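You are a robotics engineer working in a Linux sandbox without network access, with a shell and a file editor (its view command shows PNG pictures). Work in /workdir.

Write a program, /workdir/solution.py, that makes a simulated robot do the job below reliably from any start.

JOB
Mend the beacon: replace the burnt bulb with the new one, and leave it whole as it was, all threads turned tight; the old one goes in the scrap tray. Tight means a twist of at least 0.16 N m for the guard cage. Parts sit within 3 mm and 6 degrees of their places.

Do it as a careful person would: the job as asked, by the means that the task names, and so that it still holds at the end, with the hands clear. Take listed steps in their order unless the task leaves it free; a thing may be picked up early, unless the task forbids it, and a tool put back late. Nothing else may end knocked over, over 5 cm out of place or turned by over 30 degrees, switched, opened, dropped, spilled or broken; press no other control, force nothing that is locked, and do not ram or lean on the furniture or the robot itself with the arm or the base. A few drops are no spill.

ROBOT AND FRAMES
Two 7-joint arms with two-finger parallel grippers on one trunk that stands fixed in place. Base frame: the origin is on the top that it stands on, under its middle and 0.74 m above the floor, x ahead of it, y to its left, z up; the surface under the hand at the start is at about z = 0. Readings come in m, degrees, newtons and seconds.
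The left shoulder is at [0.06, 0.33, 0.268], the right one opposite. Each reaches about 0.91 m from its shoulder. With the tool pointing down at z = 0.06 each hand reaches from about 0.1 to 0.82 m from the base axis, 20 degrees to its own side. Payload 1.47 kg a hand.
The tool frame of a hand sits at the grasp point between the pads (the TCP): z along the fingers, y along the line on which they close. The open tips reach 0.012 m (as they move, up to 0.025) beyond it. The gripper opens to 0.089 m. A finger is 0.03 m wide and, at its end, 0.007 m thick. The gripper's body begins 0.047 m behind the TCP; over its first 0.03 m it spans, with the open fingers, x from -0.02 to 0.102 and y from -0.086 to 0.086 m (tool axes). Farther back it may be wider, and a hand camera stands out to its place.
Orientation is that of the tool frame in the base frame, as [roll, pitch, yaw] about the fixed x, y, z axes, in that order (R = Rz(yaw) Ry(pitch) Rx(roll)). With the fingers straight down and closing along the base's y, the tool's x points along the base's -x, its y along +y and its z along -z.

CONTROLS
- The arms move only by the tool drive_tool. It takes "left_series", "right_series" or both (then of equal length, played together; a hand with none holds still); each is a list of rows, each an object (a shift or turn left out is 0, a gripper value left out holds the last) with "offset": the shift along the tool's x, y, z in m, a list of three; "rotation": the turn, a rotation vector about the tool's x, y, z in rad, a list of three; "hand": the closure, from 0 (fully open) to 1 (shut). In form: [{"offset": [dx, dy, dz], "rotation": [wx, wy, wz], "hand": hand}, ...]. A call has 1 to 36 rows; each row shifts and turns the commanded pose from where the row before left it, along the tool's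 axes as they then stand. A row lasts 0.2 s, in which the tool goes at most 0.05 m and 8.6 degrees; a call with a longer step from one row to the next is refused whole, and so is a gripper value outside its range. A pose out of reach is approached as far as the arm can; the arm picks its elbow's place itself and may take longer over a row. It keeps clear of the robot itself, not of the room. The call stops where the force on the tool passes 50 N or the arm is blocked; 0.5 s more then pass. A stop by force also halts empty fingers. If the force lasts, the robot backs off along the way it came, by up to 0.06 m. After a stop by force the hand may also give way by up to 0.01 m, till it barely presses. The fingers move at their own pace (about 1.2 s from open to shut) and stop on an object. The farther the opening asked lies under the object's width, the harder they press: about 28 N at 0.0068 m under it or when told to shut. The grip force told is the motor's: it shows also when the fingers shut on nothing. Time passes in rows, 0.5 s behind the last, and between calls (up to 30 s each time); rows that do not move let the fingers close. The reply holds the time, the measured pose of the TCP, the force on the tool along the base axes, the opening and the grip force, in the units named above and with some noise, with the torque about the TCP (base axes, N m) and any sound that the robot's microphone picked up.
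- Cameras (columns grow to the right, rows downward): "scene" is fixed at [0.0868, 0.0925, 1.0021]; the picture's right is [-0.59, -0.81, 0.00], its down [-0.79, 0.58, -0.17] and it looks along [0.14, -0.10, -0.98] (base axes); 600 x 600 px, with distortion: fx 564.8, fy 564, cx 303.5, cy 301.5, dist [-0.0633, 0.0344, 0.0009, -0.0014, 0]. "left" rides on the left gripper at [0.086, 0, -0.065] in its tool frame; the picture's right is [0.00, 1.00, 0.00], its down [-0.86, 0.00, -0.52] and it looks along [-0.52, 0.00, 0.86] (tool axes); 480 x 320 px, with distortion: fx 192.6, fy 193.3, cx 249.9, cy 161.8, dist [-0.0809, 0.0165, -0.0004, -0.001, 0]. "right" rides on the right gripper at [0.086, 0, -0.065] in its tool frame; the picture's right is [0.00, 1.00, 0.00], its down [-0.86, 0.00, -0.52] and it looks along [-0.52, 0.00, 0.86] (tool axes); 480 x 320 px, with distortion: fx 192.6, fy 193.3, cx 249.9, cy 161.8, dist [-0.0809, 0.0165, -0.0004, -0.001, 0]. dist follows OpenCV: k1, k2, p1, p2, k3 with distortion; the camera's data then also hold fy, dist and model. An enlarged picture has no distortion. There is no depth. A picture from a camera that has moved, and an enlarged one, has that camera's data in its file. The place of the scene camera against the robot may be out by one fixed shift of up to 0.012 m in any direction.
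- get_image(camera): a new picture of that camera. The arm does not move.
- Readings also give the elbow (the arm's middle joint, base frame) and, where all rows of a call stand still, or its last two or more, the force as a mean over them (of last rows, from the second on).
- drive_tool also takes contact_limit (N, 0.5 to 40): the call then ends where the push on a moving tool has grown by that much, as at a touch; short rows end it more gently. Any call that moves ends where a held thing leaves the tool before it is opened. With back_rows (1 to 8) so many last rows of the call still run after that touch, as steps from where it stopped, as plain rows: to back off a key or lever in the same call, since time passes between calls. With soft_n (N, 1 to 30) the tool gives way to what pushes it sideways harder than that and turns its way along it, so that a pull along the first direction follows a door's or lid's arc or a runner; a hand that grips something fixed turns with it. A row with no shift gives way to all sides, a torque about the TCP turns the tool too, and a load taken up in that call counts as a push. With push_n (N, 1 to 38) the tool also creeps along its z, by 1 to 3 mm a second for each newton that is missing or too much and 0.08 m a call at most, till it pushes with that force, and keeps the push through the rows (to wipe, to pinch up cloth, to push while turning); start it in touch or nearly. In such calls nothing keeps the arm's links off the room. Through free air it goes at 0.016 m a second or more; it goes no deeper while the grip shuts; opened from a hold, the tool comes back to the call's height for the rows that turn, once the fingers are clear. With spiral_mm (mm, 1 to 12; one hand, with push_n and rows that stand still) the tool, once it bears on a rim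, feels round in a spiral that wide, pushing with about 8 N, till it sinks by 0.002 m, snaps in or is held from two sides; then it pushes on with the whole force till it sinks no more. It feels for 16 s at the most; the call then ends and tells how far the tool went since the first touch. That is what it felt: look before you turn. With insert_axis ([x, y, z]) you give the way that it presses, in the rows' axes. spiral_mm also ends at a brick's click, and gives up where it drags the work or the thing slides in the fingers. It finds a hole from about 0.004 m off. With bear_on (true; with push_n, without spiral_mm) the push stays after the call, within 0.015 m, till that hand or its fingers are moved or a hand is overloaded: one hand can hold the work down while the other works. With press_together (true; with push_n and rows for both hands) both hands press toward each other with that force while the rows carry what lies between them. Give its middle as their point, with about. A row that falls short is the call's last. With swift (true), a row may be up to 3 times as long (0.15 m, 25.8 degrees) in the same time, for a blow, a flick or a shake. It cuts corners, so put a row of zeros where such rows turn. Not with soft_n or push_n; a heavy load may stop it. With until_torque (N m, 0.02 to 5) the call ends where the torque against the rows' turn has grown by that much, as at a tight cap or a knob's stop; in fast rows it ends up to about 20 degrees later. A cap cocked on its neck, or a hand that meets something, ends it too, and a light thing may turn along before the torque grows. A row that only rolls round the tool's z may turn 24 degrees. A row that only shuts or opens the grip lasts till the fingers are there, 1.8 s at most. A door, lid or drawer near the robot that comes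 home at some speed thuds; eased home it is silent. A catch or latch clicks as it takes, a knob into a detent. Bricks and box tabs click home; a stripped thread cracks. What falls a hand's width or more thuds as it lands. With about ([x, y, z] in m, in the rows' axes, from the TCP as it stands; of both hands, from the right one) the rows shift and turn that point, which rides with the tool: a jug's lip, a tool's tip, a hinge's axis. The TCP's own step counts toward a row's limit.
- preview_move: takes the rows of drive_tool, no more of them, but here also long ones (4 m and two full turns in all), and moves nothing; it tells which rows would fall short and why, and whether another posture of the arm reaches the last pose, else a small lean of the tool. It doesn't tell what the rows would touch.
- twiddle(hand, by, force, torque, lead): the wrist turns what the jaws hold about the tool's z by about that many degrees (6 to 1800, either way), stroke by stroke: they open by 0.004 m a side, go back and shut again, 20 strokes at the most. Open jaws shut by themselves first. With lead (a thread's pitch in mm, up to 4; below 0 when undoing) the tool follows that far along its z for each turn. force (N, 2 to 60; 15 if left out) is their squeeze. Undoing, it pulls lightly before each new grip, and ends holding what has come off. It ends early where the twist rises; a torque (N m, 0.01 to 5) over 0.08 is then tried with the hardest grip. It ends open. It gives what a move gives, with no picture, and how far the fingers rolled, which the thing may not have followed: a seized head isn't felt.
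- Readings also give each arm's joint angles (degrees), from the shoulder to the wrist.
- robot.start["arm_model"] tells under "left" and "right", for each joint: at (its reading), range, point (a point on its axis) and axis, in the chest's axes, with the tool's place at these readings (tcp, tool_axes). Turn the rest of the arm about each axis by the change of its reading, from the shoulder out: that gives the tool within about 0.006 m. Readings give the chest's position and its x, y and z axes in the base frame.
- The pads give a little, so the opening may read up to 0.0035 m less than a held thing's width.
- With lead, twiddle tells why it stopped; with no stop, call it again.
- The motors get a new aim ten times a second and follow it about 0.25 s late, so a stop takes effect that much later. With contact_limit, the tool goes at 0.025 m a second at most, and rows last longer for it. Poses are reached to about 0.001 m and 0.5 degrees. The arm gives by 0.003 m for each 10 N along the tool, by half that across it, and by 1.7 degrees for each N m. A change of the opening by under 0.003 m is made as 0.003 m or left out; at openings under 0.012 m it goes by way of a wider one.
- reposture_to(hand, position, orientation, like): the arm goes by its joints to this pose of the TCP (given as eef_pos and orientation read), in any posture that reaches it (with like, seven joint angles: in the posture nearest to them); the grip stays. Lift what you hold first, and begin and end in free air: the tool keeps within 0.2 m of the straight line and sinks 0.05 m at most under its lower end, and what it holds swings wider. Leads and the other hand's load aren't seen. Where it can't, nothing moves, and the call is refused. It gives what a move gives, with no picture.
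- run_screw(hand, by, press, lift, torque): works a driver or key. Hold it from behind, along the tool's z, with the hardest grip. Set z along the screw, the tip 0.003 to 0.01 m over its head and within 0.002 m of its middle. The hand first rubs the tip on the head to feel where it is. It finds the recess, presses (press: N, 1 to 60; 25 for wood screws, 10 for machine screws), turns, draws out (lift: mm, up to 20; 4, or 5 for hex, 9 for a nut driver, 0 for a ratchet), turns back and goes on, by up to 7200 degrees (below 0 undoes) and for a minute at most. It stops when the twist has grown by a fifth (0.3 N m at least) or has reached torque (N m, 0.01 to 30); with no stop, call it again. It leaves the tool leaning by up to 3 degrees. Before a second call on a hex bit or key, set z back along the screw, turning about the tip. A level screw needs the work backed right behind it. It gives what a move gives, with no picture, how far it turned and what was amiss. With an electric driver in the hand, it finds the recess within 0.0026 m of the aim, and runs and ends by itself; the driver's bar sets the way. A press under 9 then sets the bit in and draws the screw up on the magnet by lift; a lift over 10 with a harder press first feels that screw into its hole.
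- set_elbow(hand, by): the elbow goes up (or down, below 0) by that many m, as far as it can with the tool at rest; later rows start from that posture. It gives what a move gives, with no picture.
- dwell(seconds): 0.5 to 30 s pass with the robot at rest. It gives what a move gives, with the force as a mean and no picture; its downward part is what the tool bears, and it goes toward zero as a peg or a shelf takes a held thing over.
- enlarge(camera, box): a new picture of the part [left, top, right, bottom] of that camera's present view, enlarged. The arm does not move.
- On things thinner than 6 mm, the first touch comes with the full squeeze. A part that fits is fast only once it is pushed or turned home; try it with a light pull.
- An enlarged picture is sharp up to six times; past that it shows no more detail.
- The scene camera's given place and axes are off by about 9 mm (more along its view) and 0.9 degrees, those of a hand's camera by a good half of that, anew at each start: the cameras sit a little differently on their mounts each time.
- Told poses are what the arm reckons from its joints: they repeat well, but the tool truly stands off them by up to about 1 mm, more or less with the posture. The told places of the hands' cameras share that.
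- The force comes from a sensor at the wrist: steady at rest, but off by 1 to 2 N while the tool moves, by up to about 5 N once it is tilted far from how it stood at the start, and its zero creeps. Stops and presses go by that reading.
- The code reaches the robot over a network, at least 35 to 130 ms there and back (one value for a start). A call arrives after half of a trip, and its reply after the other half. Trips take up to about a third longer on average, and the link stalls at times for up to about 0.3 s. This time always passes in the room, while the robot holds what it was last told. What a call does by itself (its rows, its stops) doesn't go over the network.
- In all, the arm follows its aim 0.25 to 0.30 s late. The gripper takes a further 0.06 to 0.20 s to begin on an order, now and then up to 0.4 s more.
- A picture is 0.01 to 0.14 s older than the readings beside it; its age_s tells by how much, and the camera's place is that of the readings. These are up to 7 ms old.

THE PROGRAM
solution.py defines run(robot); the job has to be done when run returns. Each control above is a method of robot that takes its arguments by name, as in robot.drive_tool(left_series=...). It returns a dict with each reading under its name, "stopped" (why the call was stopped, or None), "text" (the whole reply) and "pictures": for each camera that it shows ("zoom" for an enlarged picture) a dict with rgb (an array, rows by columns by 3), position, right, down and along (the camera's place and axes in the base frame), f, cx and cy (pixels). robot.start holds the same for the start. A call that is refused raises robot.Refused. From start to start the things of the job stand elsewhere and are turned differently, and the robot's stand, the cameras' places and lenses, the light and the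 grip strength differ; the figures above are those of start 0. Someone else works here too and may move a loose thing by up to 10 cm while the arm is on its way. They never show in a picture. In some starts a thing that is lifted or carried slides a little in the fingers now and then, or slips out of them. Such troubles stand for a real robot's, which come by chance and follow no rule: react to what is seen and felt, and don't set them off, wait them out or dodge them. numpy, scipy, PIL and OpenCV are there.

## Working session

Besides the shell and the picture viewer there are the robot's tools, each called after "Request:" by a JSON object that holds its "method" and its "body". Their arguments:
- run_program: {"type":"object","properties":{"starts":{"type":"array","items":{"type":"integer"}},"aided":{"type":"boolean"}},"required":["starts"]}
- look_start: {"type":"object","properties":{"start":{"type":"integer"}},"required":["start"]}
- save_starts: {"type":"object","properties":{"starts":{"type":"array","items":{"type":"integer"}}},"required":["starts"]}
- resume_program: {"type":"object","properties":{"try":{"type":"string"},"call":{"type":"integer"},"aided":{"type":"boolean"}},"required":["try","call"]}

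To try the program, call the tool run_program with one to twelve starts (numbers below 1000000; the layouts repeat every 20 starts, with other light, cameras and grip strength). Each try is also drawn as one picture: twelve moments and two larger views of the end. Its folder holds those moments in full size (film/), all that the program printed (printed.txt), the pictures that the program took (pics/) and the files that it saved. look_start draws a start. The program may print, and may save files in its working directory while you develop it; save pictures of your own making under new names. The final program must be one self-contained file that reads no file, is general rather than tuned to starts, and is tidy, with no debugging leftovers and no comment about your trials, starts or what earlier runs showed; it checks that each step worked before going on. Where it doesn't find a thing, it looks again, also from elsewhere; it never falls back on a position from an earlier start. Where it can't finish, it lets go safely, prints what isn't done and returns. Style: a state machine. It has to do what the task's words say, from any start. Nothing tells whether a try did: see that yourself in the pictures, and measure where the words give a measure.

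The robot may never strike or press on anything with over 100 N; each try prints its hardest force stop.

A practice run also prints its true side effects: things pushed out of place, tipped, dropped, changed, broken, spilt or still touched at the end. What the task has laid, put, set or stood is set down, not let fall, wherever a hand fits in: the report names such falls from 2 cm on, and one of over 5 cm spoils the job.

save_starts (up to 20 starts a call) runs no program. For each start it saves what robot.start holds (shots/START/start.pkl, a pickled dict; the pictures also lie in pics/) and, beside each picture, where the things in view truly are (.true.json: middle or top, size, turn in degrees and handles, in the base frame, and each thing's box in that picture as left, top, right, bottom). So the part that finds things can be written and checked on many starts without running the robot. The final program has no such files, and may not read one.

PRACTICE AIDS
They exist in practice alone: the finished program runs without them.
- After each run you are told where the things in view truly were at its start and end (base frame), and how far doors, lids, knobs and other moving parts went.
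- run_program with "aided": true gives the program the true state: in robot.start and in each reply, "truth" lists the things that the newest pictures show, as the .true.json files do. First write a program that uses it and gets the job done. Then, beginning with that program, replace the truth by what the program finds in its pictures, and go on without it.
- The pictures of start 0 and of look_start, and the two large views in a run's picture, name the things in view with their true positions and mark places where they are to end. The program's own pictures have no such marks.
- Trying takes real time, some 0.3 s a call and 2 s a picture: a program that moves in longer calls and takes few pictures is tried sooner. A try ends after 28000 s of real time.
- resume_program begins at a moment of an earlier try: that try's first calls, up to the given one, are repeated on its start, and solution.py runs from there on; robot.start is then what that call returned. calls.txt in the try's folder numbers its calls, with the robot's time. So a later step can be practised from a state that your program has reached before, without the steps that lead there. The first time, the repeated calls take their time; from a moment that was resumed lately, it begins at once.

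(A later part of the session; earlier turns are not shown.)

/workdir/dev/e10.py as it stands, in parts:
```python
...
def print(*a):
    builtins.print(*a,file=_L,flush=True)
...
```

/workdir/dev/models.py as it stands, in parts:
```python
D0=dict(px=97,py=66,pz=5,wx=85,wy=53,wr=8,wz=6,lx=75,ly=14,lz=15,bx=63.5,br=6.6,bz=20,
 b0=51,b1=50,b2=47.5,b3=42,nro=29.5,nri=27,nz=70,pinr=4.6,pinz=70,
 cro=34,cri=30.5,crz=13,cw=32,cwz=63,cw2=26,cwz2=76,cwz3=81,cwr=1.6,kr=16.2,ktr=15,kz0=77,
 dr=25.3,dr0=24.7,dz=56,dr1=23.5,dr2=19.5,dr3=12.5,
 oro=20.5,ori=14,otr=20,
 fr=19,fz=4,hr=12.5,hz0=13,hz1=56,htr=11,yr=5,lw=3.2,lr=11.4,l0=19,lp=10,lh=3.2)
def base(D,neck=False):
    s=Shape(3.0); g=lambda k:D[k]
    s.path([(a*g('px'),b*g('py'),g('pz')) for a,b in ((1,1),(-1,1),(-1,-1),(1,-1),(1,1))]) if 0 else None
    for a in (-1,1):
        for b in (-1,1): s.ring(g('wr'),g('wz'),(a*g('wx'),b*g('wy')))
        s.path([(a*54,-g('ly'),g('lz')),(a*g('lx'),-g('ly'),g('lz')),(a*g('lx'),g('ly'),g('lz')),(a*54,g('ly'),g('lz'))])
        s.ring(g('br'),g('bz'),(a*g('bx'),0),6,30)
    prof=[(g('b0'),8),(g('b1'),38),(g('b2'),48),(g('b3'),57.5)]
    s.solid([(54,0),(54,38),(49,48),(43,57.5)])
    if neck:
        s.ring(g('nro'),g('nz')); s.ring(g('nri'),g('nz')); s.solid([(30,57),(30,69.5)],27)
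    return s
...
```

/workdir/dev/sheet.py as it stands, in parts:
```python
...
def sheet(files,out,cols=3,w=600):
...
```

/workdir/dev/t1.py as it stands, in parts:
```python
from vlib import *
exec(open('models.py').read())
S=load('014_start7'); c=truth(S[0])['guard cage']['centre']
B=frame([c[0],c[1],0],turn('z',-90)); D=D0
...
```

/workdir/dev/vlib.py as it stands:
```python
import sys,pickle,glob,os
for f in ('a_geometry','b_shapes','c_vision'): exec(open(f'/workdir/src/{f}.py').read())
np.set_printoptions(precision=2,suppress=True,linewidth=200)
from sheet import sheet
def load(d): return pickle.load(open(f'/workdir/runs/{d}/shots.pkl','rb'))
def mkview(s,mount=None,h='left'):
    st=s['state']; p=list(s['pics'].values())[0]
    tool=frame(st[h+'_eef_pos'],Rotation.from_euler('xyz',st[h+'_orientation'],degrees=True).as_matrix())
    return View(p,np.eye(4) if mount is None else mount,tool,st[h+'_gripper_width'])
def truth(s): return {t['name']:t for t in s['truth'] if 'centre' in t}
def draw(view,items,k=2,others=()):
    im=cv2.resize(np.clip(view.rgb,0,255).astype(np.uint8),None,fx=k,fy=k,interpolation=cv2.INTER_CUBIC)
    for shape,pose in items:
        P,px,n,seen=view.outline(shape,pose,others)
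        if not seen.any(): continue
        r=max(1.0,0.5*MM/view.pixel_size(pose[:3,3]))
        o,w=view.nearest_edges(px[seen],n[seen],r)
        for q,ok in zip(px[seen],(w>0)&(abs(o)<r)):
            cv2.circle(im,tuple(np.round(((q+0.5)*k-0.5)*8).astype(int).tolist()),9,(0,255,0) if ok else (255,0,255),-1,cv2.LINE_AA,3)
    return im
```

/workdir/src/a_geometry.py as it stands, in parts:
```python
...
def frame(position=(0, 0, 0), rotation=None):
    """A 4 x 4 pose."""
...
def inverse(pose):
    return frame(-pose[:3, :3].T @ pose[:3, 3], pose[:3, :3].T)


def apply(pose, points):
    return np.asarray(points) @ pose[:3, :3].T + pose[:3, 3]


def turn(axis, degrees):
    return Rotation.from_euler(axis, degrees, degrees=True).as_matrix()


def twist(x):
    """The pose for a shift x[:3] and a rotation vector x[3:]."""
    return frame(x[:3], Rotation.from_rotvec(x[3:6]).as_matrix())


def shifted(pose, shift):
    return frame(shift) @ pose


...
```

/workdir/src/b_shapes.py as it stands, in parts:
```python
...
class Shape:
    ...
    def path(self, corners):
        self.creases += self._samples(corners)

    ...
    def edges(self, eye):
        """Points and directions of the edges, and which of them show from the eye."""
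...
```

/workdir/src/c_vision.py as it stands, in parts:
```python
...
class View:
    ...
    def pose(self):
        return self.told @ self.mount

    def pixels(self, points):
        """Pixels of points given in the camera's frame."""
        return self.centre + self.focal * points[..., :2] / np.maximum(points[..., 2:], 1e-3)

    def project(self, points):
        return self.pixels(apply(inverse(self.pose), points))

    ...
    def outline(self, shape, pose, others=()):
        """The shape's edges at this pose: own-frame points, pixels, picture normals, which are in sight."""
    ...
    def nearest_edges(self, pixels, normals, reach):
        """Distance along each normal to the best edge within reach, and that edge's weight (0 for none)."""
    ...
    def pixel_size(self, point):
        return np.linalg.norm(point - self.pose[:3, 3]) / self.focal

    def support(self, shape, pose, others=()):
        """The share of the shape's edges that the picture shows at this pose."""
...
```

```bash
cd /workdir; cat dev/xlib.py dev/e10.py dev/mk.sh dev/sheet.py
```

```text
import numpy as np, time, pickle
from scipy.spatial.transform import Rotation as Rot
np.set_printoptions(precision=4, suppress=True, linewidth=200)
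def down(yaw=0.0, tilt=0.0):
    """fingers down; yaw 0: camera on the -x side. tilt>0: camera looks more downward"""
    return Rot.from_euler('z', yaw, degrees=True).as_matrix() @ np.diag([-1., 1, -1]) @ Rot.from_euler('y', tilt, degrees=True).as_matrix()
class X:
    def __init__(s, robot):
        s.r = robot; s.last = robot.start; s.n=0; s.shots=[]; s.cmd={h:s.pose(h) for h in ('left','right')}
    def call(s, name, quiet=False, **kw):
        r = getattr(s.r, name)(**kw); s.n+=1
        if 'left_eef_pos' in r: s.last = r
        return r
    def pose(s, h):
        return np.array(s.last[h+'_eef_pos']), Rot.from_euler('xyz', s.last[h+'_orientation'], degrees=True).as_matrix()
    def show(s, h, tag=''):
        r=s.last
        extra=[l for l in r['text'].split('\n') if not l.startswith(('left_','right_','chest','t:','truth','left joints','right joints'))]
        print(f"[{s.n}] {tag} t={r['t']} p={r[h+'_eef_pos']} o={r[h+'_orientation']} F={r[h+'_wrist_force']} T={r[h+'_wrist_torque']} w={r[h+'_gripper_width']} g={r[h+'_grip_force']} j7={r[h+'_joint angles'][6]} stop={(r['stopped'] or '')[:90]} {[e[:150] for e in extra if e!=r['stopped']]}")
    def rows(s, h, p, R=None, step=0.035, ang=7.0, hand=None):
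        p0, R0 = s.cmd[h]
        R = R0 if R is None else R
        rv = Rot.from_matrix(R0.T @ R).as_rotvec()
        n = int(max(1, np.ceil(np.linalg.norm(p - p0) / step), np.ceil(np.degrees(np.linalg.norm(rv)) / ang)))
        out = []
        for i in range(n):
            Ri = R0 @ Rot.from_rotvec(rv * i / n).as_matrix()
            row = {'offset': (Ri.T @ (p - p0) / n).tolist(), 'rotation': (rv / n).tolist()}
            if hand is not None: row['hand']=hand
            out.append(row)
        return out
    def move(s, h, p, R=None, step=0.035, ang=7.0, hand=None, tag='move', still=0, **kw):
        p=np.array(p,float)
        rows = s.rows(h, p, R, step, ang, hand)+[{}]*still
        while rows:
            r = s.call('drive_tool', **{h+'_series': rows[:36]}, **kw); rows=rows[36:]
            if r['stopped']: break
        p0,R0=s.cmd[h]; R=R0 if R is None else R
        if r['stopped']:
            d=(p-p0)/np.linalg.norm(p-p0); p1=p0+d*((s.pose(h)[0]-p0)@d); s.cmd[h]=(p1,R)
        elif 'out of reach' in r['text']: s.cmd[h]=s.pose(h)
        else: s.cmd[h]=(p,R)
        s.show(h, tag+str(p))
        return r
    def grip(s, h, v):
        r = s.call('drive_tool', **{h+'_series': [{'hand': v}]}); s.show(h,'grip'); return r
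    def zoom(s, cam, P, half, tag=''):
        """enlarge round the point P"""
        pic = s.cam(cam)
        d = np.array(P) - pic['position']; z = d @ pic['along']
        u = pic['cx'] + pic['f'] * (d @ pic['right']) / z; v = pic['cy'] + pic['f'] * (d @ pic['down']) / z
        k = pic['f']*half/z
        H,W = (600,600) if cam=='scene' else (320,480)
        kx = k if cam=='scene' else 1.5*k
        box=[int(max(0,u-kx)),int(max(0,v-k)),int(min(W,u+kx)),int(min(H,v+k))]
        r = s.call('enlarge', camera=cam, box=box)
        s.keep(r,tag)
        return r
    def keep(s,r,tag):
        s.shots.append(dict(tag=tag,pics={k:dict(v) for k,v in r['pictures'].items()},truth=r.get('truth'),state={k:v for k,v in s.last.items() if k not in('pictures','text')}))
    def img(s,cam,tag=''):
        r=s.call('get_image',camera=cam); s.keep(r,tag); return r
    def save(s):
        pickle.dump(s.shots,open('shots.pkl','wb'))
    def cam(s, cam):
        if cam=='scene': return s.r.start['pictures']['scene']
        p,R = s.pose(cam)
        return dict(position=p+R@[0.086,0,-0.065], right=R@[0,1,0], down=R@[-0.856,0,-0.517], along=R@[-0.517,0,0.856], f=192.6,cx=245,cy=160)
    def truth(s, r=None):
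        r = r or s.last
        return {t['name']: t for t in r.get('truth',[]) if 'centre' in t}
    def tr(s, cam='scene'):
        r=s.img(cam,'truth'); T=s.truth(r)
        print('   ',{k:(v['centre'],v['yaw'],v['tilt']) for k,v in T.items() if k not in('leaflet','scrap tray')}); return T
    def roll(s,h,deg,dz=0.0,per=20,tag='roll',**kw):
        n=int(np.ceil(abs(deg)/per))
        r=s.call('drive_tool',**{h+'_series':[{'rotation':[0,0,np.radians(deg)/n],'offset':[0,0,dz/n]}]*n},**kw); s.show(h,tag)
        p,R=s.cmd[h]
        if r['stopped']:
            a=Rot.from_matrix(R.T@s.pose(h)[1]).as_rotvec()[2]
            s.cmd[h]=(np.array([p[0],p[1],s.pose(h)[0][2]]),R@Rot.from_rotvec([0,0,a]).as_matrix())
        else: s.cmd[h]=(p+R[:,2]*dz,R@Rot.from_euler('z',deg,degrees=True).as_matrix())
        return r
import builtins
_L=open('log.txt','w')
def print(*a):
    builtins.print(*a,file=_L,flush=True)
def run(robot):
    x=X(robot); h='left'
    try: job(x,h)
    finally: x.save()
def job(x,h):
    T=x.truth(); K=dict(T)
    x.cmd={k:(x.pose(k)[0],down(0)) for k in ('left','right')}
    show=x.show; x.show=lambda *a:None
    yaw=[0.0]
    def go(p,y=None,**kw):
        y=yaw[0] if y is None else y
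        if abs(y-yaw[0])>100:
            x.roll(h,-(y-yaw[0])); 
        r=x.move(h,p,down(y),**kw); yaw[0]=y
        if 'out of reach' in r['text']: show(h,'REACH')
        return r
    def roll(d,**kw):
        r=x.roll(h,d,**kw); 
        if r['stopped']:
            R=x.pose(h)[1]; m=np.degrees(np.arctan2(-R[1,0],-R[0,0])); yaw[0]=yaw[0]-d/2+((m-(yaw[0]-d/2)+180)%360-180)
        else: yaw[0]-=d
        return r
    def see(P,half,tag):
        r=x.zoom(h,P,half,tag); t=x.truth(r)
        return t
    def info(t,n): 
        return (t[n]['centre'],t[n]['yaw'],t[n]['tilt']) if n in t else None
    def held(n,tag):
        p=x.pose(h)[0]; t=see(p-[0,0,0.025],0.055,tag+' '+n)
        if n not in t: t=x.truth(x.img(h,'lost'))
        print(tag,n,x.last['t'],'w',x.last[h+'_gripper_width'],x.last[h+'_grip_force'],'rel',n in t and (np.round(np.array(t[n]['centre'])-p,4).tolist(),t[n]['tilt']),'at',p)
        return t.get(n)
    def chk(r,tag):
        ex=[l for l in r['text'].split('\n') if 'sound' in l or 'thud' in l or 'heard' in l]
        if (r['stopped'] and 'force on the tool changed' not in r['stopped']) or ex: print('  !!',tag,r['t'],r['stopped'],ex,r[h+'_eef_pos'],r[h+'_gripper_width'])
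        return r
    c=np.array(K['guard cage']['centre'][:2])
    x.move('right',[0.30,-0.45,0.35],down(0))
    x.move(h,[0.36,0.10,0.36],down(0,20)); t=x.truth(x.img(h,'over')); K.update(t)
    x.img('scene','scene')
    for y in (0,90,180,270):
        go([*c,0.20],y); see([*c,0.04],0.105,'calib')
    go([*c,0.20],0,hand=0.4)
    P={'guard cage':dict(op=0.4,cl=0.75,tcp=0.108,z=0.058,up=0.085,H=0.096),'beacon dome':dict(op=0.2,cl=0.53,tcp=0.064,z=0.058,up=0.075,H=0.074),
       'holding collar':dict(op=0.3,cl=0.64,tcp=0.037,z=0.062,up=0.068,H=0.026),'burnt bulb':dict(op=0.5,cl=0.86,tcp=0.054,z=0.058,up=0.04,H=0.058),'bulb':dict(op=0.5,cl=0.86,tcp=0.054,z=0.058,up=0.04,H=0.058)}
    go([*c,0.166],0,step=0.01,contact_limit=8)
    for k in range(8):
        x.grip(h,0.75); roll(-240,per=12,dz=-0.00133)
        if k>=4:
            p=x.cmd[h][0]; r=go(p+[0,0,0.006],step=0.001,contact_limit=5)
            if not r['stopped']: break
            go(p)
        x.grip(h,0.5); roll(240)
    print('free after',k,x.last['t'])
    lf=K.get('leaflet'); spots=[]
    def free(q):
        b=np.array(K['bulb']['centre'][:2])
        if np.linalg.norm(q-b)<0.11 or any(np.linalg.norm(q-s)<0.105 for s in spots): return False
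        if np.linalg.norm(q-c)<0.16 or np.linalg.norm(q-[0.06,0.33])<0.25 or q[1]<c[1]: return False
        if lf:
            a=np.radians(lf['yaw']); d=q-lf['centre'][:2]; u=d@[np.cos(a),np.sin(a)]; v=d@[-np.sin(a),np.cos(a)]
            if abs(u)<0.21+0.07 and abs(v)<0.097+0.06: return False
        return True
    G=[np.array([a,b]) for a in np.arange(0.2,0.5,0.01) for b in np.arange(-0.05,0.6,0.01)]
    def setdown(n,q,z):
        chk(go([*q,x.cmd[h][0][2]]),'carry'); t=held(n,'carried')
        if x.last[h+'_gripper_width']<0.0888*(1-P[n]['cl'])+0.002: print('LOST'); x.img(h,'lost'); x.img('scene','lost'); return False
        chk(go([*q,z+P[n]['tcp']+0.02]),'lower'); r=chk(go([*q,z+P[n]['tcp']-0.006],step=0.002,contact_limit=3),'touch')
        x.grip(h,P[n]['op']); go([*q,z+P[n]['H']+0.06]); t=see([*q,z+P[n]['H']/2],0.06,'stands '+n); print('down',n,q,r[h+'_eef_pos'][2],info(t,n)); K.update(t)
        return True
    for n in ('guard cage','beacon dome','holding collar','burnt bulb'):
        p=P[n]; zt=p['z']+p['tcp']
        if n!='guard cage':
            go([*x.cmd[h][0][:2],0.2]); go([*c,0.2],0,hand=p['op']); go([*c,p['z']+p['H']+0.05]); see([*c,0.08],0.05,'onbase '+n)
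            go([*c,zt],step=0.01,contact_limit=5); x.grip(h,p['cl'])
        chk(go([*c,zt+p['up']+0.006],step=0.01,contact_limit=12),'lift'); chk(go(x.cmd[h][0],0),'turn'); held(n,'lifted')
        if n=='burnt bulb':
            q=np.array(K['scrap tray']['centre'][:2]); z=0.004
        else:
            q=min((g for g in G if free(g)),key=lambda g:np.linalg.norm(g-c)); spots.append(q); z=0
        if not setdown(n,q,z): return
    for n in ('bulb','holding collar','beacon dome','guard cage'):
        p=P[n]; zt=p['z']+p['tcp']
        go([*x.cmd[h][0][:2],0.2])
        for k in range(4):
            q=np.array(K[n]['centre'][:2]); y=0
            if n=='bulb':
                want=np.degrees(np.arctan2(*(c-q)[::-1]))+180
                if q[0]<0.22: want=np.degrees(np.arctan2(q[1]-0.33,q[0]-0.06))+90+(0 if q[1]<0.15 else 30) 
                else: want=0
                y=K[n]['yaw']+90+60*np.round((want+25-K[n]['yaw']-90)/60)
            go([*q,0.2],y,hand=p['op']); go([*q,p['H']+0.06]); t=see([*q,p['H']/2],0.06,'look '+n)
            if n not in t: go([*q,0.25]); t=x.truth(x.img(h,'search'))
            if n not in t: t=x.truth(x.img('scene','search'))
            K.update(t)
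            if np.linalg.norm(np.array(K[n]['centre'][:2])-q)<0.002: break
            print('MOVED',n,q,info(K,n)); go([*q,0.2])
        q=np.array(K[n]['centre'][:2])
        r=go([*q,p['tcp']],step=0.01,contact_limit=5); x.grip(h,p['cl'])
        chk(go([*q,max(0.2,zt+p['up']+0.006)]),'lift'); held(n,'lifted')
        chk(go([*c,x.cmd[h][0][2]],0),'carry'); chk(go([*c,zt+p['up']]),'carry'); t=held(n,'carried')
        if x.last[h+'_gripper_width']<0.0888*(1-P[n]['cl'])+0.002: print('LOST'); x.img(h,'lost'); x.img('scene','lost'); return
        off=np.array(t['centre'])-x.pose(h)[0]; q=c-off[:2]*0.7; zt=p['z']+p['H']/2-off[2]+(0.006 if n=='guard cage' else 0)
        if n=='guard cage': go([*c,x.cmd[h][0][2]],240); t=held(n,'turned'); q=c-(np.array(t['centre'])-x.pose(h)[0])[:2]*0.7
        go([*q,x.cmd[h][0][2]])
        for k in range(12):
            r=chk(go([*x.cmd[h][0][:2],zt-0.005],step=0.003,contact_limit=3),'insert'); e=r[h+'_eef_pos'][2]-zt
            print('  insert',n,round(e,4),r[h+'_wrist_force'])
            if e<0.002: break
            zc=x.cmd[h][0][2]; go([*x.cmd[h][0][:2],zc+0.003]); a=k*2.1; rr=0.0012*(1+k//3)
            go([q[0]+rr*np.cos(a),q[1]+rr*np.sin(a),zc+0.003])
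        if n!='guard cage':
            x.grip(h,p['op']); go([*c,p['z']+p['H']+0.05]); t=see([*c,0.08],0.05,'onbase '+n); print('in',n,info(t,n))
    for k in range(8):
        r=roll(240,per=12,push_n=4,until_torque=0.15)
        x.cmd[h]=(np.array([*x.cmd[h][0][:2],x.pose(h)[0][2]]),x.cmd[h][1])
        if r['stopped']: x.cmd[h]=x.pose(h); break
        x.grip(h,0.5); roll(-240); x.grip(h,0.75)
    tq=[]
    for k in range(10):
        r=roll(3); tq.append(r[h+'_wrist_torque'][2])
        if tq[-1]>=0.26: break
    print('torque',tq); x.grip(h,0.3); go([*c,0.22]); t=see([*c,0.08],0.07,'end'); print(info(t,'guard cage'))
#!/bin/bash
cd /workdir/dev; cat xlib.py "$@" > ../solution.py
import sys,glob,numpy as np
from PIL import Image, ImageDraw
def sheet(files,out,cols=3,w=600):
    ims=[]
    for f in files:
        im=Image.open(f).convert('RGB') if isinstance(f,str) else Image.fromarray(f)
        im=im.resize((w,int(im.height*w/im.width)),Image.LANCZOS)
        if isinstance(f,str): ImageDraw.Draw(im).text((3,3),f.split('/')[-1],fill=(0,255,0))
        ims.append(im)
    rows=[ims[i:i+cols] for i in range(0,len(ims),cols)]
    H=sum(max(i.height for i in r) for r in rows)
    M=Image.new('RGB',(w*cols,H)); y=0
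    for r in rows:
        for k,i in enumerate(r): M.paste(i,(k*w,y))
        y+=max(i.height for i in r)
    M.save(out)
if __name__=='__main__':
    d=sys.argv[1]; cols=int(sys.argv[2]) if len(sys.argv)>2 else 3; w=int(sys.argv[3]) if len(sys.argv)>3 else 600
    f=[x for x in sorted(glob.glob(d+'/pics/*.png')) if '/000_' not in x]
    if len(sys.argv)>4: f=eval('f['+sys.argv[4]+']')
    sheet(f,'/workdir/my/z.png',cols,w)
```

```bash
cd /workdir/dev; cat > t0.py <<'E'
from vlib import *
for r in ['013_start1','013_start2']+[f'014_start{i}' for i in range(3,13)]+['015_start7']:
    S=load(r); print(r,[s['tag'].replace('guard ','').replace('beacon ','').replace('holding ','') for s in S])
S=load('014_start7')
sheet([list(s['pics'].values())[0]['rgb'] for s in S if s['tag']=='calib'],'/workdir/my/z.png',2,900)
E
python3 t0.py
```

```text
013_start1 ['over', 'scene', 'calib', 'calib', 'calib', 'calib', 'lifted cage', 'carried cage', 'stands cage', 'onbase dome', 'lifted dome', 'carried dome', 'stands dome', 'onbase collar', 'lifted collar', 'carried collar', 'stands collar', 'onbase burnt bulb', 'lifted burnt bulb', 'carried burnt bulb', 'stands burnt bulb', 'look bulb', 'lifted bulb', 'carried bulb', 'onbase bulb', 'look collar', 'lifted collar', 'carried collar', 'onbase collar', 'look dome', 'lifted dome', 'carried dome', 'onbase dome', 'look cage', 'lifted cage', 'carried cage', 'end']
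013_start2 ['over', 'scene', 'calib', 'calib', 'calib', 'calib', 'lifted cage', 'carried cage', 'stands cage', 'onbase dome', 'lifted dome', 'carried dome', 'stands dome', 'onbase collar', 'lifted collar', 'carried collar', 'stands collar', 'onbase burnt bulb', 'lifted burnt bulb', 'carried burnt bulb', 'stands burnt bulb', 'look bulb', 'lifted bulb', 'carried bulb', 'onbase bulb', 'look collar', 'lifted collar', 'carried collar', 'onbase collar', 'look dome', 'lifted dome', 'carried dome', 'onbase dome', 'look cage', 'lifted cage', 'carried cage', 'end']
014_start3 ['over', 'scene', 'calib', 'calib', 'calib', 'calib', 'lifted cage', 'carried cage', 'stands cage', 'onbase dome', 'lifted dome', 'carried dome', 'stands dome', 'onbase collar', 'lifted collar', 'carried collar', 'stands collar', 'onbase burnt bulb', 'lifted burnt bulb', 'carried burnt bulb', 'stands burnt bulb', 'look bulb', 'lifted bulb', 'carried bulb', 'onbase bulb', 'look collar', 'lifted collar', 'carried collar', 'onbase collar', 'look dome', 'lifted dome', 'carried dome', 'onbase dome', 'look cage', 'lifted cage', 'carried cage', 'turned cage', 'end']
014_start4 ['over', 'scene', 'calib', 'calib', 'calib', 'calib', 'lifted cage', 'carried cage', 'stands cage', 'onbase dome', 'lifted dome', 'carried dome', 'stands dome', 'onbase collar', 'lifted collar', 'carried collar', 'stands collar', 'onbase burnt bulb', 'lifted burnt bulb', 'carried burnt bulb', 'stands burnt bulb', 'look bulb', 'lifted bulb', 'carried bulb', 'onbase bulb', 'look collar', 'lifted collar', 'carried collar', 'lost', 'lost', 'lost']
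014_start5 ['over', 'scene', 'calib', 'calib', 'calib', 'calib', 'lifted cage', 'carried cage', 'stands cage', 'onbase dome', 'lifted dome', 'carried dome', 'stands dome', 'onbase collar', 'lifted collar', 'carried collar', 'stands collar', 'onbase burnt bulb', 'lifted burnt bulb', 'carried burnt bulb', 'stands burnt bulb', 'look bulb', 'lifted bulb', 'carried bulb', 'lost', 'lost']
014_start6 ['over', 'scene', 'calib', 'calib', 'calib', 'calib', 'lifted cage', 'carried cage', 'stands cage', 'onbase dome', 'lifted dome', 'carried dome', 'stands dome', 'onbase collar', 'lifted collar', 'carried collar', 'stands collar', 'onbase burnt bulb', 'lifted burnt bulb', 'carried burnt bulb', 'stands burnt bulb', 'look bulb', 'look bulb', 'look bulb', 'lifted bulb', 'carried bulb', 'onbase bulb', 'look collar', 'lifted collar', 'carried collar', 'onbase collar', 'look dome', 'lifted dome', 'carried dome', 'lost', 'lost']
014_start7 ['over', 'scene', 'calib', 'calib', 'calib', 'calib', 'lifted cage', 'carried cage', 'stands cage', 'onbase dome', 'lifted dome', 'carried dome', 'stands dome', 'onbase collar', 'lifted collar', 'carried collar', 'stands collar', 'onbase burnt bulb', 'lifted burnt bulb', 'carried burnt bulb', 'stands burnt bulb', 'look bulb', 'lifted bulb', 'carried bulb', 'onbase bulb', 'look collar', 'lifted collar', 'carried collar', 'onbase collar', 'look dome', 'lifted dome', 'carried dome', 'onbase dome', 'look cage', 'lifted cage', 'carried cage', 'turned cage', 'end']
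014_start8 ['over', 'scene', 'calib', 'calib', 'calib', 'calib', 'lifted cage', 'carried cage', 'stands cage', 'onbase dome', 'lifted dome', 'carried dome', 'stands dome', 'onbase collar', 'lifted collar', 'carried collar', 'stands collar', 'onbase burnt bulb', 'lifted burnt bulb', 'carried burnt bulb', 'stands burnt bulb', 'look bulb', 'lifted bulb', 'carried bulb', 'onbase bulb', 'look collar', 'lifted collar', 'carried collar', 'onbase collar', 'look dome', 'lifted dome', 'carried dome', 'onbase dome', 'look cage', 'lifted cage', 'carried cage', 'lost', 'lost']
014_start9 ['over', 'scene', 'calib', 'calib', 'calib', 'calib', 'lifted cage', 'carried cage', 'lost', 'lost']
014_start10 ['over', 'scene', 'calib', 'calib', 'calib', 'calib', 'lifted cage', 'carried cage', 'lost', 'lost']
014_start11 ['over', 'scene', 'calib', 'calib', 'calib', 'calib', 'lifted cage', 'carried cage', 'stands cage', 'onbase dome', 'lifted dome', 'carried dome', 'stands dome', 'onbase collar', 'lifted collar', 'carried collar', 'stands collar', 'onbase burnt bulb', 'lifted burnt bulb', 'carried burnt bulb', 'stands burnt bulb', 'look bulb', 'lifted bulb', 'carried bulb', 'onbase bulb', 'look collar', 'lifted collar', 'carried collar', 'onbase collar', 'look dome', 'lifted dome', 'carried dome', 'onbase dome', 'look cage', 'lifted cage', 'carried cage', 'turned cage', 'end']
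014_start12 ['over', 'scene', 'calib', 'calib', 'calib', 'calib', 'lifted cage', 'carried cage', 'stands cage', 'onbase dome', 'lifted dome', 'carried dome', 'lost', 'lost']
015_start7 ['top', 'bolt', 'obl', 'knob', 'fingers', 'fingers', 'fingers']
```

View /workdir/my/z.png

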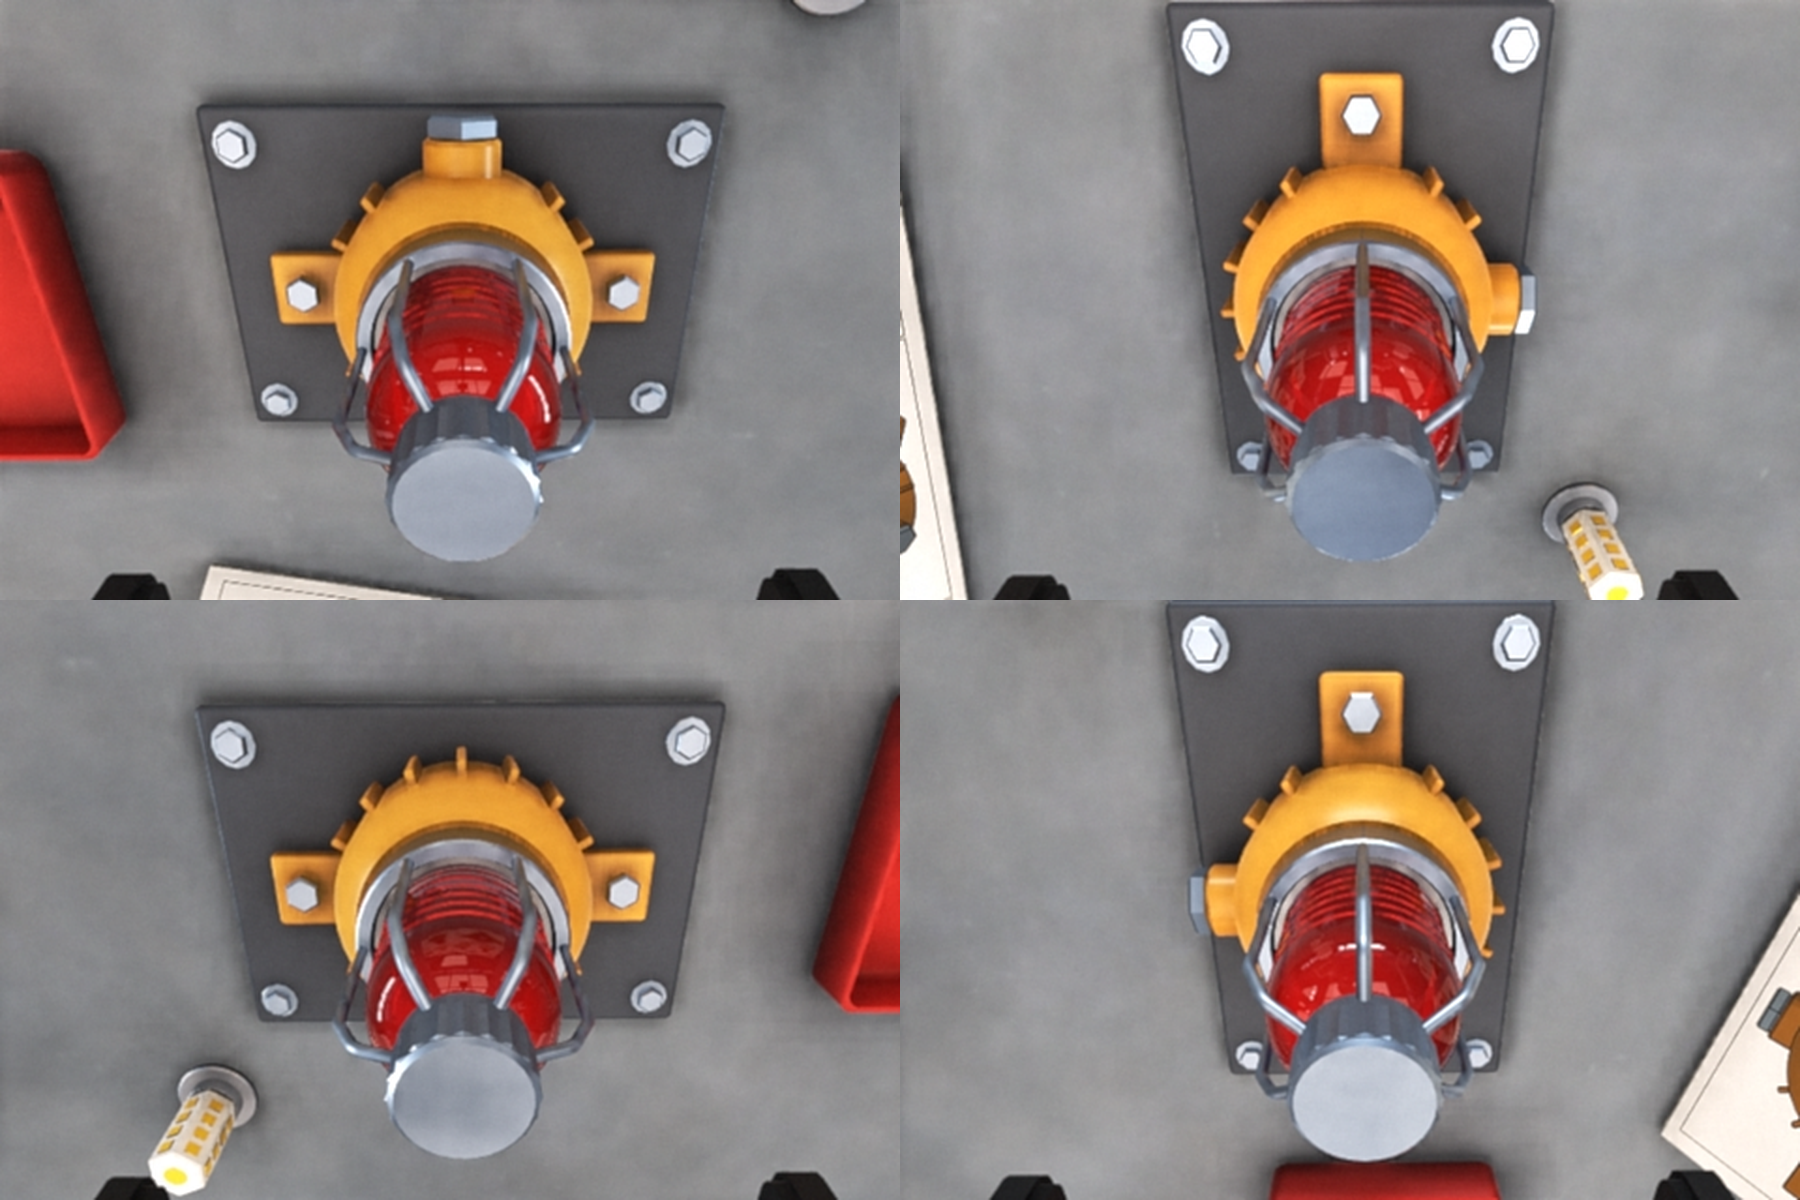

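```bash
cd /workdir/dev; python3 - <<'E'
import re
s=open('models.py').read()
s=s.replace("s.path([(a*g('px'),b*g('py'),g('pz')) for a,b in ((1,1),(-1,1),(-1,-1),(1,-1),(1,1))]) if 0 else None","s.path([(a*g('px'),b*g('py'),g('pz')) for a,b in ((1,1),(-1,1),(-1,-1),(1,-1),(1,1))])")
open('models.py','w').write(s)
E
cat > ba.py <<'E'
from vlib import *
import json,time
exec(open('models.py').read())
RUNS=['013_start1','013_start2']+[f'014_start{i}' for i in range(3,13)]
FAC={'base':base,'neck':lambda D:base(D,True),'guard cage':cage,'beacon dome':dome,'holding collar':collar,'bulb':bulb,'burnt bulb':bulb}
H={'guard cage':.096,'beacon dome':.074,'holding collar':.026,'bulb':.058,'burnt bulb':.058}
D=dict(D0)
if os.path.exists('D.json'): D.update({k:v for k,v in json.load(open('D.json')).items() if k in D})
keys=[k for k in D if k not in FIXED] if 'FIXED' in globals() else list(D)
def setup():
    runs=[]
    for r in RUNS:
        S=load(r); c=truth(S[0])['guard cage']['centre']; sights=[]; spread=[0.005]*3+[0.01]*3+[0.001,0.001,0.01]
        B=frame([c[0],c[1],0],turn('z',-90))
        def add(v,n,P,sp,shared=None):
            if shared is None:
                shared=len(spread); spread.extend(sp)
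            sights.append((v,n,P,shared)); return shared
        ci=None
        for s in S:
            w=s['tag'].split(' ',1)
            if w[0]=='calib':
                v=mkview(s); t=truth(S[0])['guard cage']
                if np.linalg.norm(v.tool[:2,3]-c[:2])>0.004: continue
                add(v,'base',B,None,-1); ci=add(v,'guard cage',shifted(B,[0,0,0.058]),[3e-4,3e-4,1e-6,1e-6,1e-6,0.02],ci)
            elif w[0] in('stands','look','onbase') and w[1] in truth(s):
                t=truth(s)[w[1]]
                if abs(t['tilt'])>1: continue
                v=mkview(s); P=frame([*t['centre'][:2],t['centre'][2]-H[w[1]]/2],turn('z',t['yaw']))
                if np.linalg.norm(v.tool[:2,3]-P[:2,3])>0.02: continue
                if w[0]=='onbase':
                    if w[1]!='beacon dome': add(v,'neck',B,None,-1)
                    else: add(v,'base',B,None,-1)
                    if w[1]=='burnt bulb': continue
                if w[1]=='burnt bulb': continue
                add(v,w[1],P,[6e-4,6e-4,3e-4,1e-6,1e-6,0.01])
        runs.append(dict(name=r,sights=sights,spread=np.array(spread),x=np.zeros(len(spread))))
    return runs
def place(x,P,i):
    if i==-1: return frame(P[:3,3]+[x[6],x[7],0],turn('z',np.degrees(x[8]))@P[:3,:3])
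    return frame(P[:3,3]+x[i:i+3],Rotation.from_rotvec(x[i+3:i+6]).as_matrix()@P[:3,:3])
def others(R,v,n,sh):
    return [(sh[m],place(R['x'],P,i)) for w,m,P,i in R['sights'] if w is v and m!=n]
def step(runs,reach,dims=True):
    sh={n:f(D) for n,f in FAC.items()}; alt={n:{} for n in FAC}
    eye0=np.array([0.1,0.03,0.2])
    if dims:
      for k in keys:
        for n,f in FAC.items():
            if n=='burnt bulb': continue
            for e in (1e-3,-1e-3):
                s2=f({**D,k:D[k]+e}); a,b=s2.edges(eye0)[0],sh[n].edges(eye0)[0]
                if a.shape==b.shape: break
            else: continue
            if np.abs(a-b).max()>0: alt[n][k]=(s2,e)
    nd=len(keys); N=nd+sum(len(R['x']) for R in runs); A=np.zeros((N,N)); g=np.zeros(N); o=nd; sup={}
    for R in runs:
        x=R['x']; m=len(x)
        for v,n,P,i in R['sights']:
            v.mount=twist(x[:6]); pose=place(x,P,i); ot=others(R,v,n,sh)
            pts,px,nm,seen=v.outline(sh[n],pose,ot)
            if not seen.any(): continue
            pts,px,nm=pts[seen],px[seen],nm[seen]; size=v.pixel_size(pose[:3,3]); within=max(1.5,reach/size)
            off,w=v.nearest_edges(px,nm,within); sup.setdefault(n,[]).append(v.support(sh[n],pose,ot))
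            idx=list(range(6))+(list(range(6,9)) if i==-1 else list(range(i,i+6))); J=[];cols=[]
            for j in idx:
                y=x.copy(); y[j]+=1e-5
                J.append(((v.pixels(apply(inverse(v.told@twist(y[:6]))@place(y,P,i),pts))-px)*nm).sum(1)/1e-5); cols.append(o+j)
            eye=apply(inverse(pose),v.pose[:3,3])
            for k,(s2,e) in alt[n].items():
                hid=s2.hides; s2.hides=lambda p,e_:np.zeros(len(p),bool)
                q=s2.edges(eye)[0][seen]
                J.append(((v.project(apply(pose,q))-px)*nm).sum(1)/e); cols.append(keys.index(k))
            J=np.array(J).T; w=w/(0.8+0.5*MM/size)**2/(1+(2.5*off/within)**2)
            A[np.ix_(cols,cols)]+=J.T@(w[:,None]*J); g[cols]+=J.T@(w*off)
        sl=np.arange(o,o+m); A[sl,sl]+=1/R['spread']**2; g[sl]-=x/R['spread']**2; o+=m
    sl=np.arange(nd); A[sl,sl]+=1/0.7**2
    d=np.linalg.solve(A,g)
    for j,k in enumerate(keys): D[k]+=d[j]
    o=nd
    for R in runs: R['x']+=d[o:o+len(R['x'])]; o+=len(R['x'])
    print(reach,{k:round(np.mean(v),2) for k,v in sup.items()},round(np.abs(d[:nd]).max(),2),flush=True)
if __name__=='__main__':
    runs=setup()
    if os.path.exists('X.pkl') and 'fresh' not in sys.argv:
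        for R,x in zip(runs,pickle.load(open('X.pkl','rb'))): R['x']=x
        sched=[(1.5,1),(1.2,1),(1,1),(1,1),(.8,1),(.8,1),(.6,1),(.6,1)]
    else: sched=[(r,0) for r in (10,8,6,5,4,3,3)]+[(r,1) for r in (3,2.5,2,2,1.5,1.5,1,1,1,.7,.7)]
    for r,dm in sched: step(runs,r*MM,dm)
    print({k:round(v,1) for k,v in D.items()}); json.dump(D,open('D.json','w')); pickle.dump([R['x'] for R in runs],open('X.pkl','wb'))
    for R in runs: print(R['name'],R['x'][:3]*1000,np.degrees(R['x'][3:6]),R['x'][6:8]*1000,np.degrees(R['x'][8:9]))
E
time python3 ba.py fresh
```

```text
0.01 {'base': np.float64(0.23), 'guard cage': np.float64(0.23), 'beacon dome': np.float64(0.35), 'neck': np.float64(0.19), 'holding collar': np.float64(0.16), 'bulb': np.float64(0.17)} 0.0
0.008 {'base': np.float64(0.34), 'guard cage': np.float64(0.25), 'beacon dome': np.float64(0.46), 'neck': np.float64(0.32), 'holding collar': np.float64(0.23), 'bulb': np.float64(0.23)} 0.0
0.006 {'base': np.float64(0.42), 'guard cage': np.float64(0.3), 'beacon dome': np.float64(0.43), 'neck': np.float64(0.41), 'holding collar': np.float64(0.35), 'bulb': np.float64(0.37)} 0.0
0.005 {'base': np.float64(0.47), 'guard cage': np.float64(0.34), 'beacon dome': np.float64(0.42), 'neck': np.float64(0.5), 'holding collar': np.float64(0.41), 'bulb': np.float64(0.46)} 0.0
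0.004 {'base': np.float64(0.49), 'guard cage': np.float64(0.37), 'beacon dome': np.float64(0.43), 'neck': np.float64(0.54), 'holding collar': np.float64(0.42), 'bulb': np.float64(0.52)} 0.0
0.003 {'base': np.float64(0.52), 'guard cage': np.float64(0.4), 'beacon dome': np.float64(0.43), 'neck': np.float64(0.56), 'holding collar': np.float64(0.42), 'bulb': np.float64(0.57)} 0.0
0.003 {'base': np.float64(0.54), 'guard cage': np.float64(0.41), 'beacon dome': np.float64(0.44), 'neck': np.float64(0.56), 'holding collar': np.float64(0.42), 'bulb': np.float64(0.6)} 0.0
0.003 {'base': np.float64(0.55), 'guard cage': np.float64(0.41), 'beacon dome': np.float64(0.47), 'neck': np.float64(0.56), 'holding collar': np.float64(0.43), 'bulb': np.float64(0.6)} 1.99
0.0025 {'base': np.float64(0.71), 'guard cage': np.float64(0.5), 'beacon dome': np.float64(0.85), 'neck': np.float64(0.76), 'holding collar': np.float64(0.66), 'bulb': np.float64(0.79)} 0.76
0.002 {'base': np.float64(0.76), 'guard cage': np.float64(0.53), 'beacon dome': np.float64(0.88), 'neck': np.float64(0.8), 'holding collar': np.float64(0.73), 'bulb': np.float64(0.76)} 0.8
0.002 {'base': np.float64(0.77), 'guard cage': np.float64(0.56), 'beacon dome': np.float64(0.88), 'neck': np.float64(0.81), 'holding collar': np.float64(0.76), 'bulb': np.float64(0.76)} 0.41
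0.0015 {'base': np.float64(0.78), 'guard cage': np.float64(0.58), 'beacon dome': np.float64(0.87), 'neck': np.float64(0.81), 'holding collar': np.float64(0.77), 'bulb': np.float64(0.76)} 0.57
0.0015 {'base': np.float64(0.79), 'guard cage': np.float64(0.59), 'beacon dome': np.float64(0.87), 'neck': np.float64(0.81), 'holding collar': np.float64(0.78), 'bulb': np.float64(0.76)} 0.47
0.001 {'base': np.float64(0.8), 'guard cage': np.float64(0.59), 'beacon dome': np.float64(0.87), 'neck': np.float64(0.82), 'holding collar': np.float64(0.78), 'bulb': np.float64(0.76)} 0.27
0.001 {'base': np.float64(0.8), 'guard cage': np.float64(0.6), 'beacon dome': np.float64(0.87), 'neck': np.float64(0.82), 'holding collar': np.float64(0.78), 'bulb': np.float64(0.77)} 0.21
0.001 {'base': np.float64(0.8), 'guard cage': np.float64(0.6), 'beacon dome': np.float64(0.87), 'neck': np.float64(0.82), 'holding collar': np.float64(0.78), 'bulb': np.float64(0.79)} 0.18
0.0007 {'base': np.float64(0.8), 'guard cage': np.float64(0.6), 'beacon dome': np.float64(0.87), 'neck': np.float64(0.82), 'holding collar': np.float64(0.78), 'bulb': np.float64(0.8)} 0.23
0.0007 {'base': np.float64(0.8), 'guard cage': np.float64(0.6), 'beacon dome': np.float64(0.88), 'neck': np.float64(0.81), 'holding collar': np.float64(0.78), 'bulb': np.float64(0.8)} 0.18
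{'px': np.float64(94.7), 'py': np.float64(65.0), 'pz': np.float64(5.5), 'wx': np.float64(82.0), 'wy': np.float64(51.9), 'wr': np.float64(7.9), 'wz': np.float64(9.0), 'lx': np.float64(73.8), 'ly': np.float64(13.6), 'lz': np.float64(14.9), 'bx': np.float64(62.0), 'br': np.float64(6.1), 'bz': np.float64(21.8), 'b0': np.float64(51.0), 'b1': np.float64(50.0), 'b2': np.float64(47.5), 'b3': np.float64(42.0), 'nro': np.float64(29.0), 'nri': np.float64(26.0), 'nz': np.float64(69.5), 'pinr': np.float64(4.6), 'pinz': np.float64(70.0), 'cro': np.float64(33.9), 'cri': np.float64(29.3), 'crz': np.float64(15.3), 'cw': np.float64(31.7), 'cwz': np.float64(62.1), 'cw2': np.float64(25.7), 'cwz2': np.float64(74.3), 'cwz3': np.float64(77.6), 'cwr': np.float64(1.6), 'kr': np.float64(16.3), 'ktr': np.float64(14.8), 'kz0': np.float64(76.9), 'dr': np.float64(25.8), 'dr0': np.float64(25.1), 'dz': np.float64(50.9), 'dr1': np.float64(23.6), 'dr2': np.float64(16.9), 'dr3': np.float64(12.8), 'oro': np.float64(20.4), 'ori': np.float64(13.3), 'otr': np.float64(20.4), 'fr': np.float64(18.4), 'fz': np.float64(4.9), 'hr': np.float64(12.5), 'hz0': np.float64(13.0), 'hz1': np.float64(57.6), 'htr': np.float64(12.5), 'yr': np.float64(4.9), 'lw': np.float64(3.2), 'lr': np.float64(11.2), 'l0': np.float64(22.2), 'lp': np.float64(9.9), 'lh': np.float64(3.6)}
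013_start1 [ 2.9   1.86 -2.32] [-0.28 -0.16 -0.26] [-0.32  0.44] [-0.1]
013_start2 [-1.58  1.54 -6.18] [-0.53 -0.16  0.33] [0.82 0.17] [-0.04]
014_start3 [ 0.89 -1.79  1.25] [0.01 0.43 0.2 ] [-0.08 -0.64] [0.01]
014_start4 [1.27 1.91 0.85] [-0.49  0.25  0.03] [0.44 0.03] [-0.12]
014_start5 [-0.31 -3.44  1.87] [-0.4   0.27 -0.47] [ 0.67 -1.  ] [0.08]
014_start6 [ 0.35 -2.16  2.68] [-0.42  0.72 -0.15] [-0.41 -0.7 ] [-0.13]
014_start7 [0.72 1.29 8.31] [-0.02  0.26  0.38] [0.52 0.38] [0.01]
014_start8 [-0.77 -0.03  2.38] [ 0.09  0.46 -0.26] [1.26 0.18] [-0.05]
014_start9 [ 2.22  0.72 -9.49] [0.1  0.01 0.12] [ 0.15 -0.17] [0.11]
014_start10 [ 0.77 -4.04 -0.17] [0.28 0.61 0.17] [ 0.22 -1.77] [-0.19]
014_start11 [ 3.38  2.82 -8.58] [-0.51  0.31  0.03] [-0.01 -0.42] [0.21]
014_start12 [-1.31  0.66  0.1 ] [-0.46 -0.12  0.12] [-0.83 -0.12] [0.12]
real	4m11.223s
user	3m47.934s
sys	0m10.504s
```

```bash
cd /workdir/dev; cat > t2.py <<'E'
from ba import *
runs=setup()
for R,x in zip(runs,pickle.load(open('X.pkl','rb'))): R['x']=x
sh={n:f(D) for n,f in FAC.items()}
R=runs[int(sys.argv[1])]; x=R['x']; views=[]
for v,n,P,i in R['sights']:
    if not any(v is w for w in views): views.append(v)
ims=[]
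for v in views:
    v.mount=twist(x[:6]); it=[(sh[n],place(x,P,i)) for w,n,P,i in R['sights'] if w is v]
    ims.append(draw(v,it,others=it))
print(len(ims)); sheet(eval('[ims[k] for k in '+sys.argv[2]+']'),'/workdir/my/z.png',2,960)
E
python3 t2.py 6 "(0,4,5,6,8,9)"
```

```text
17
```

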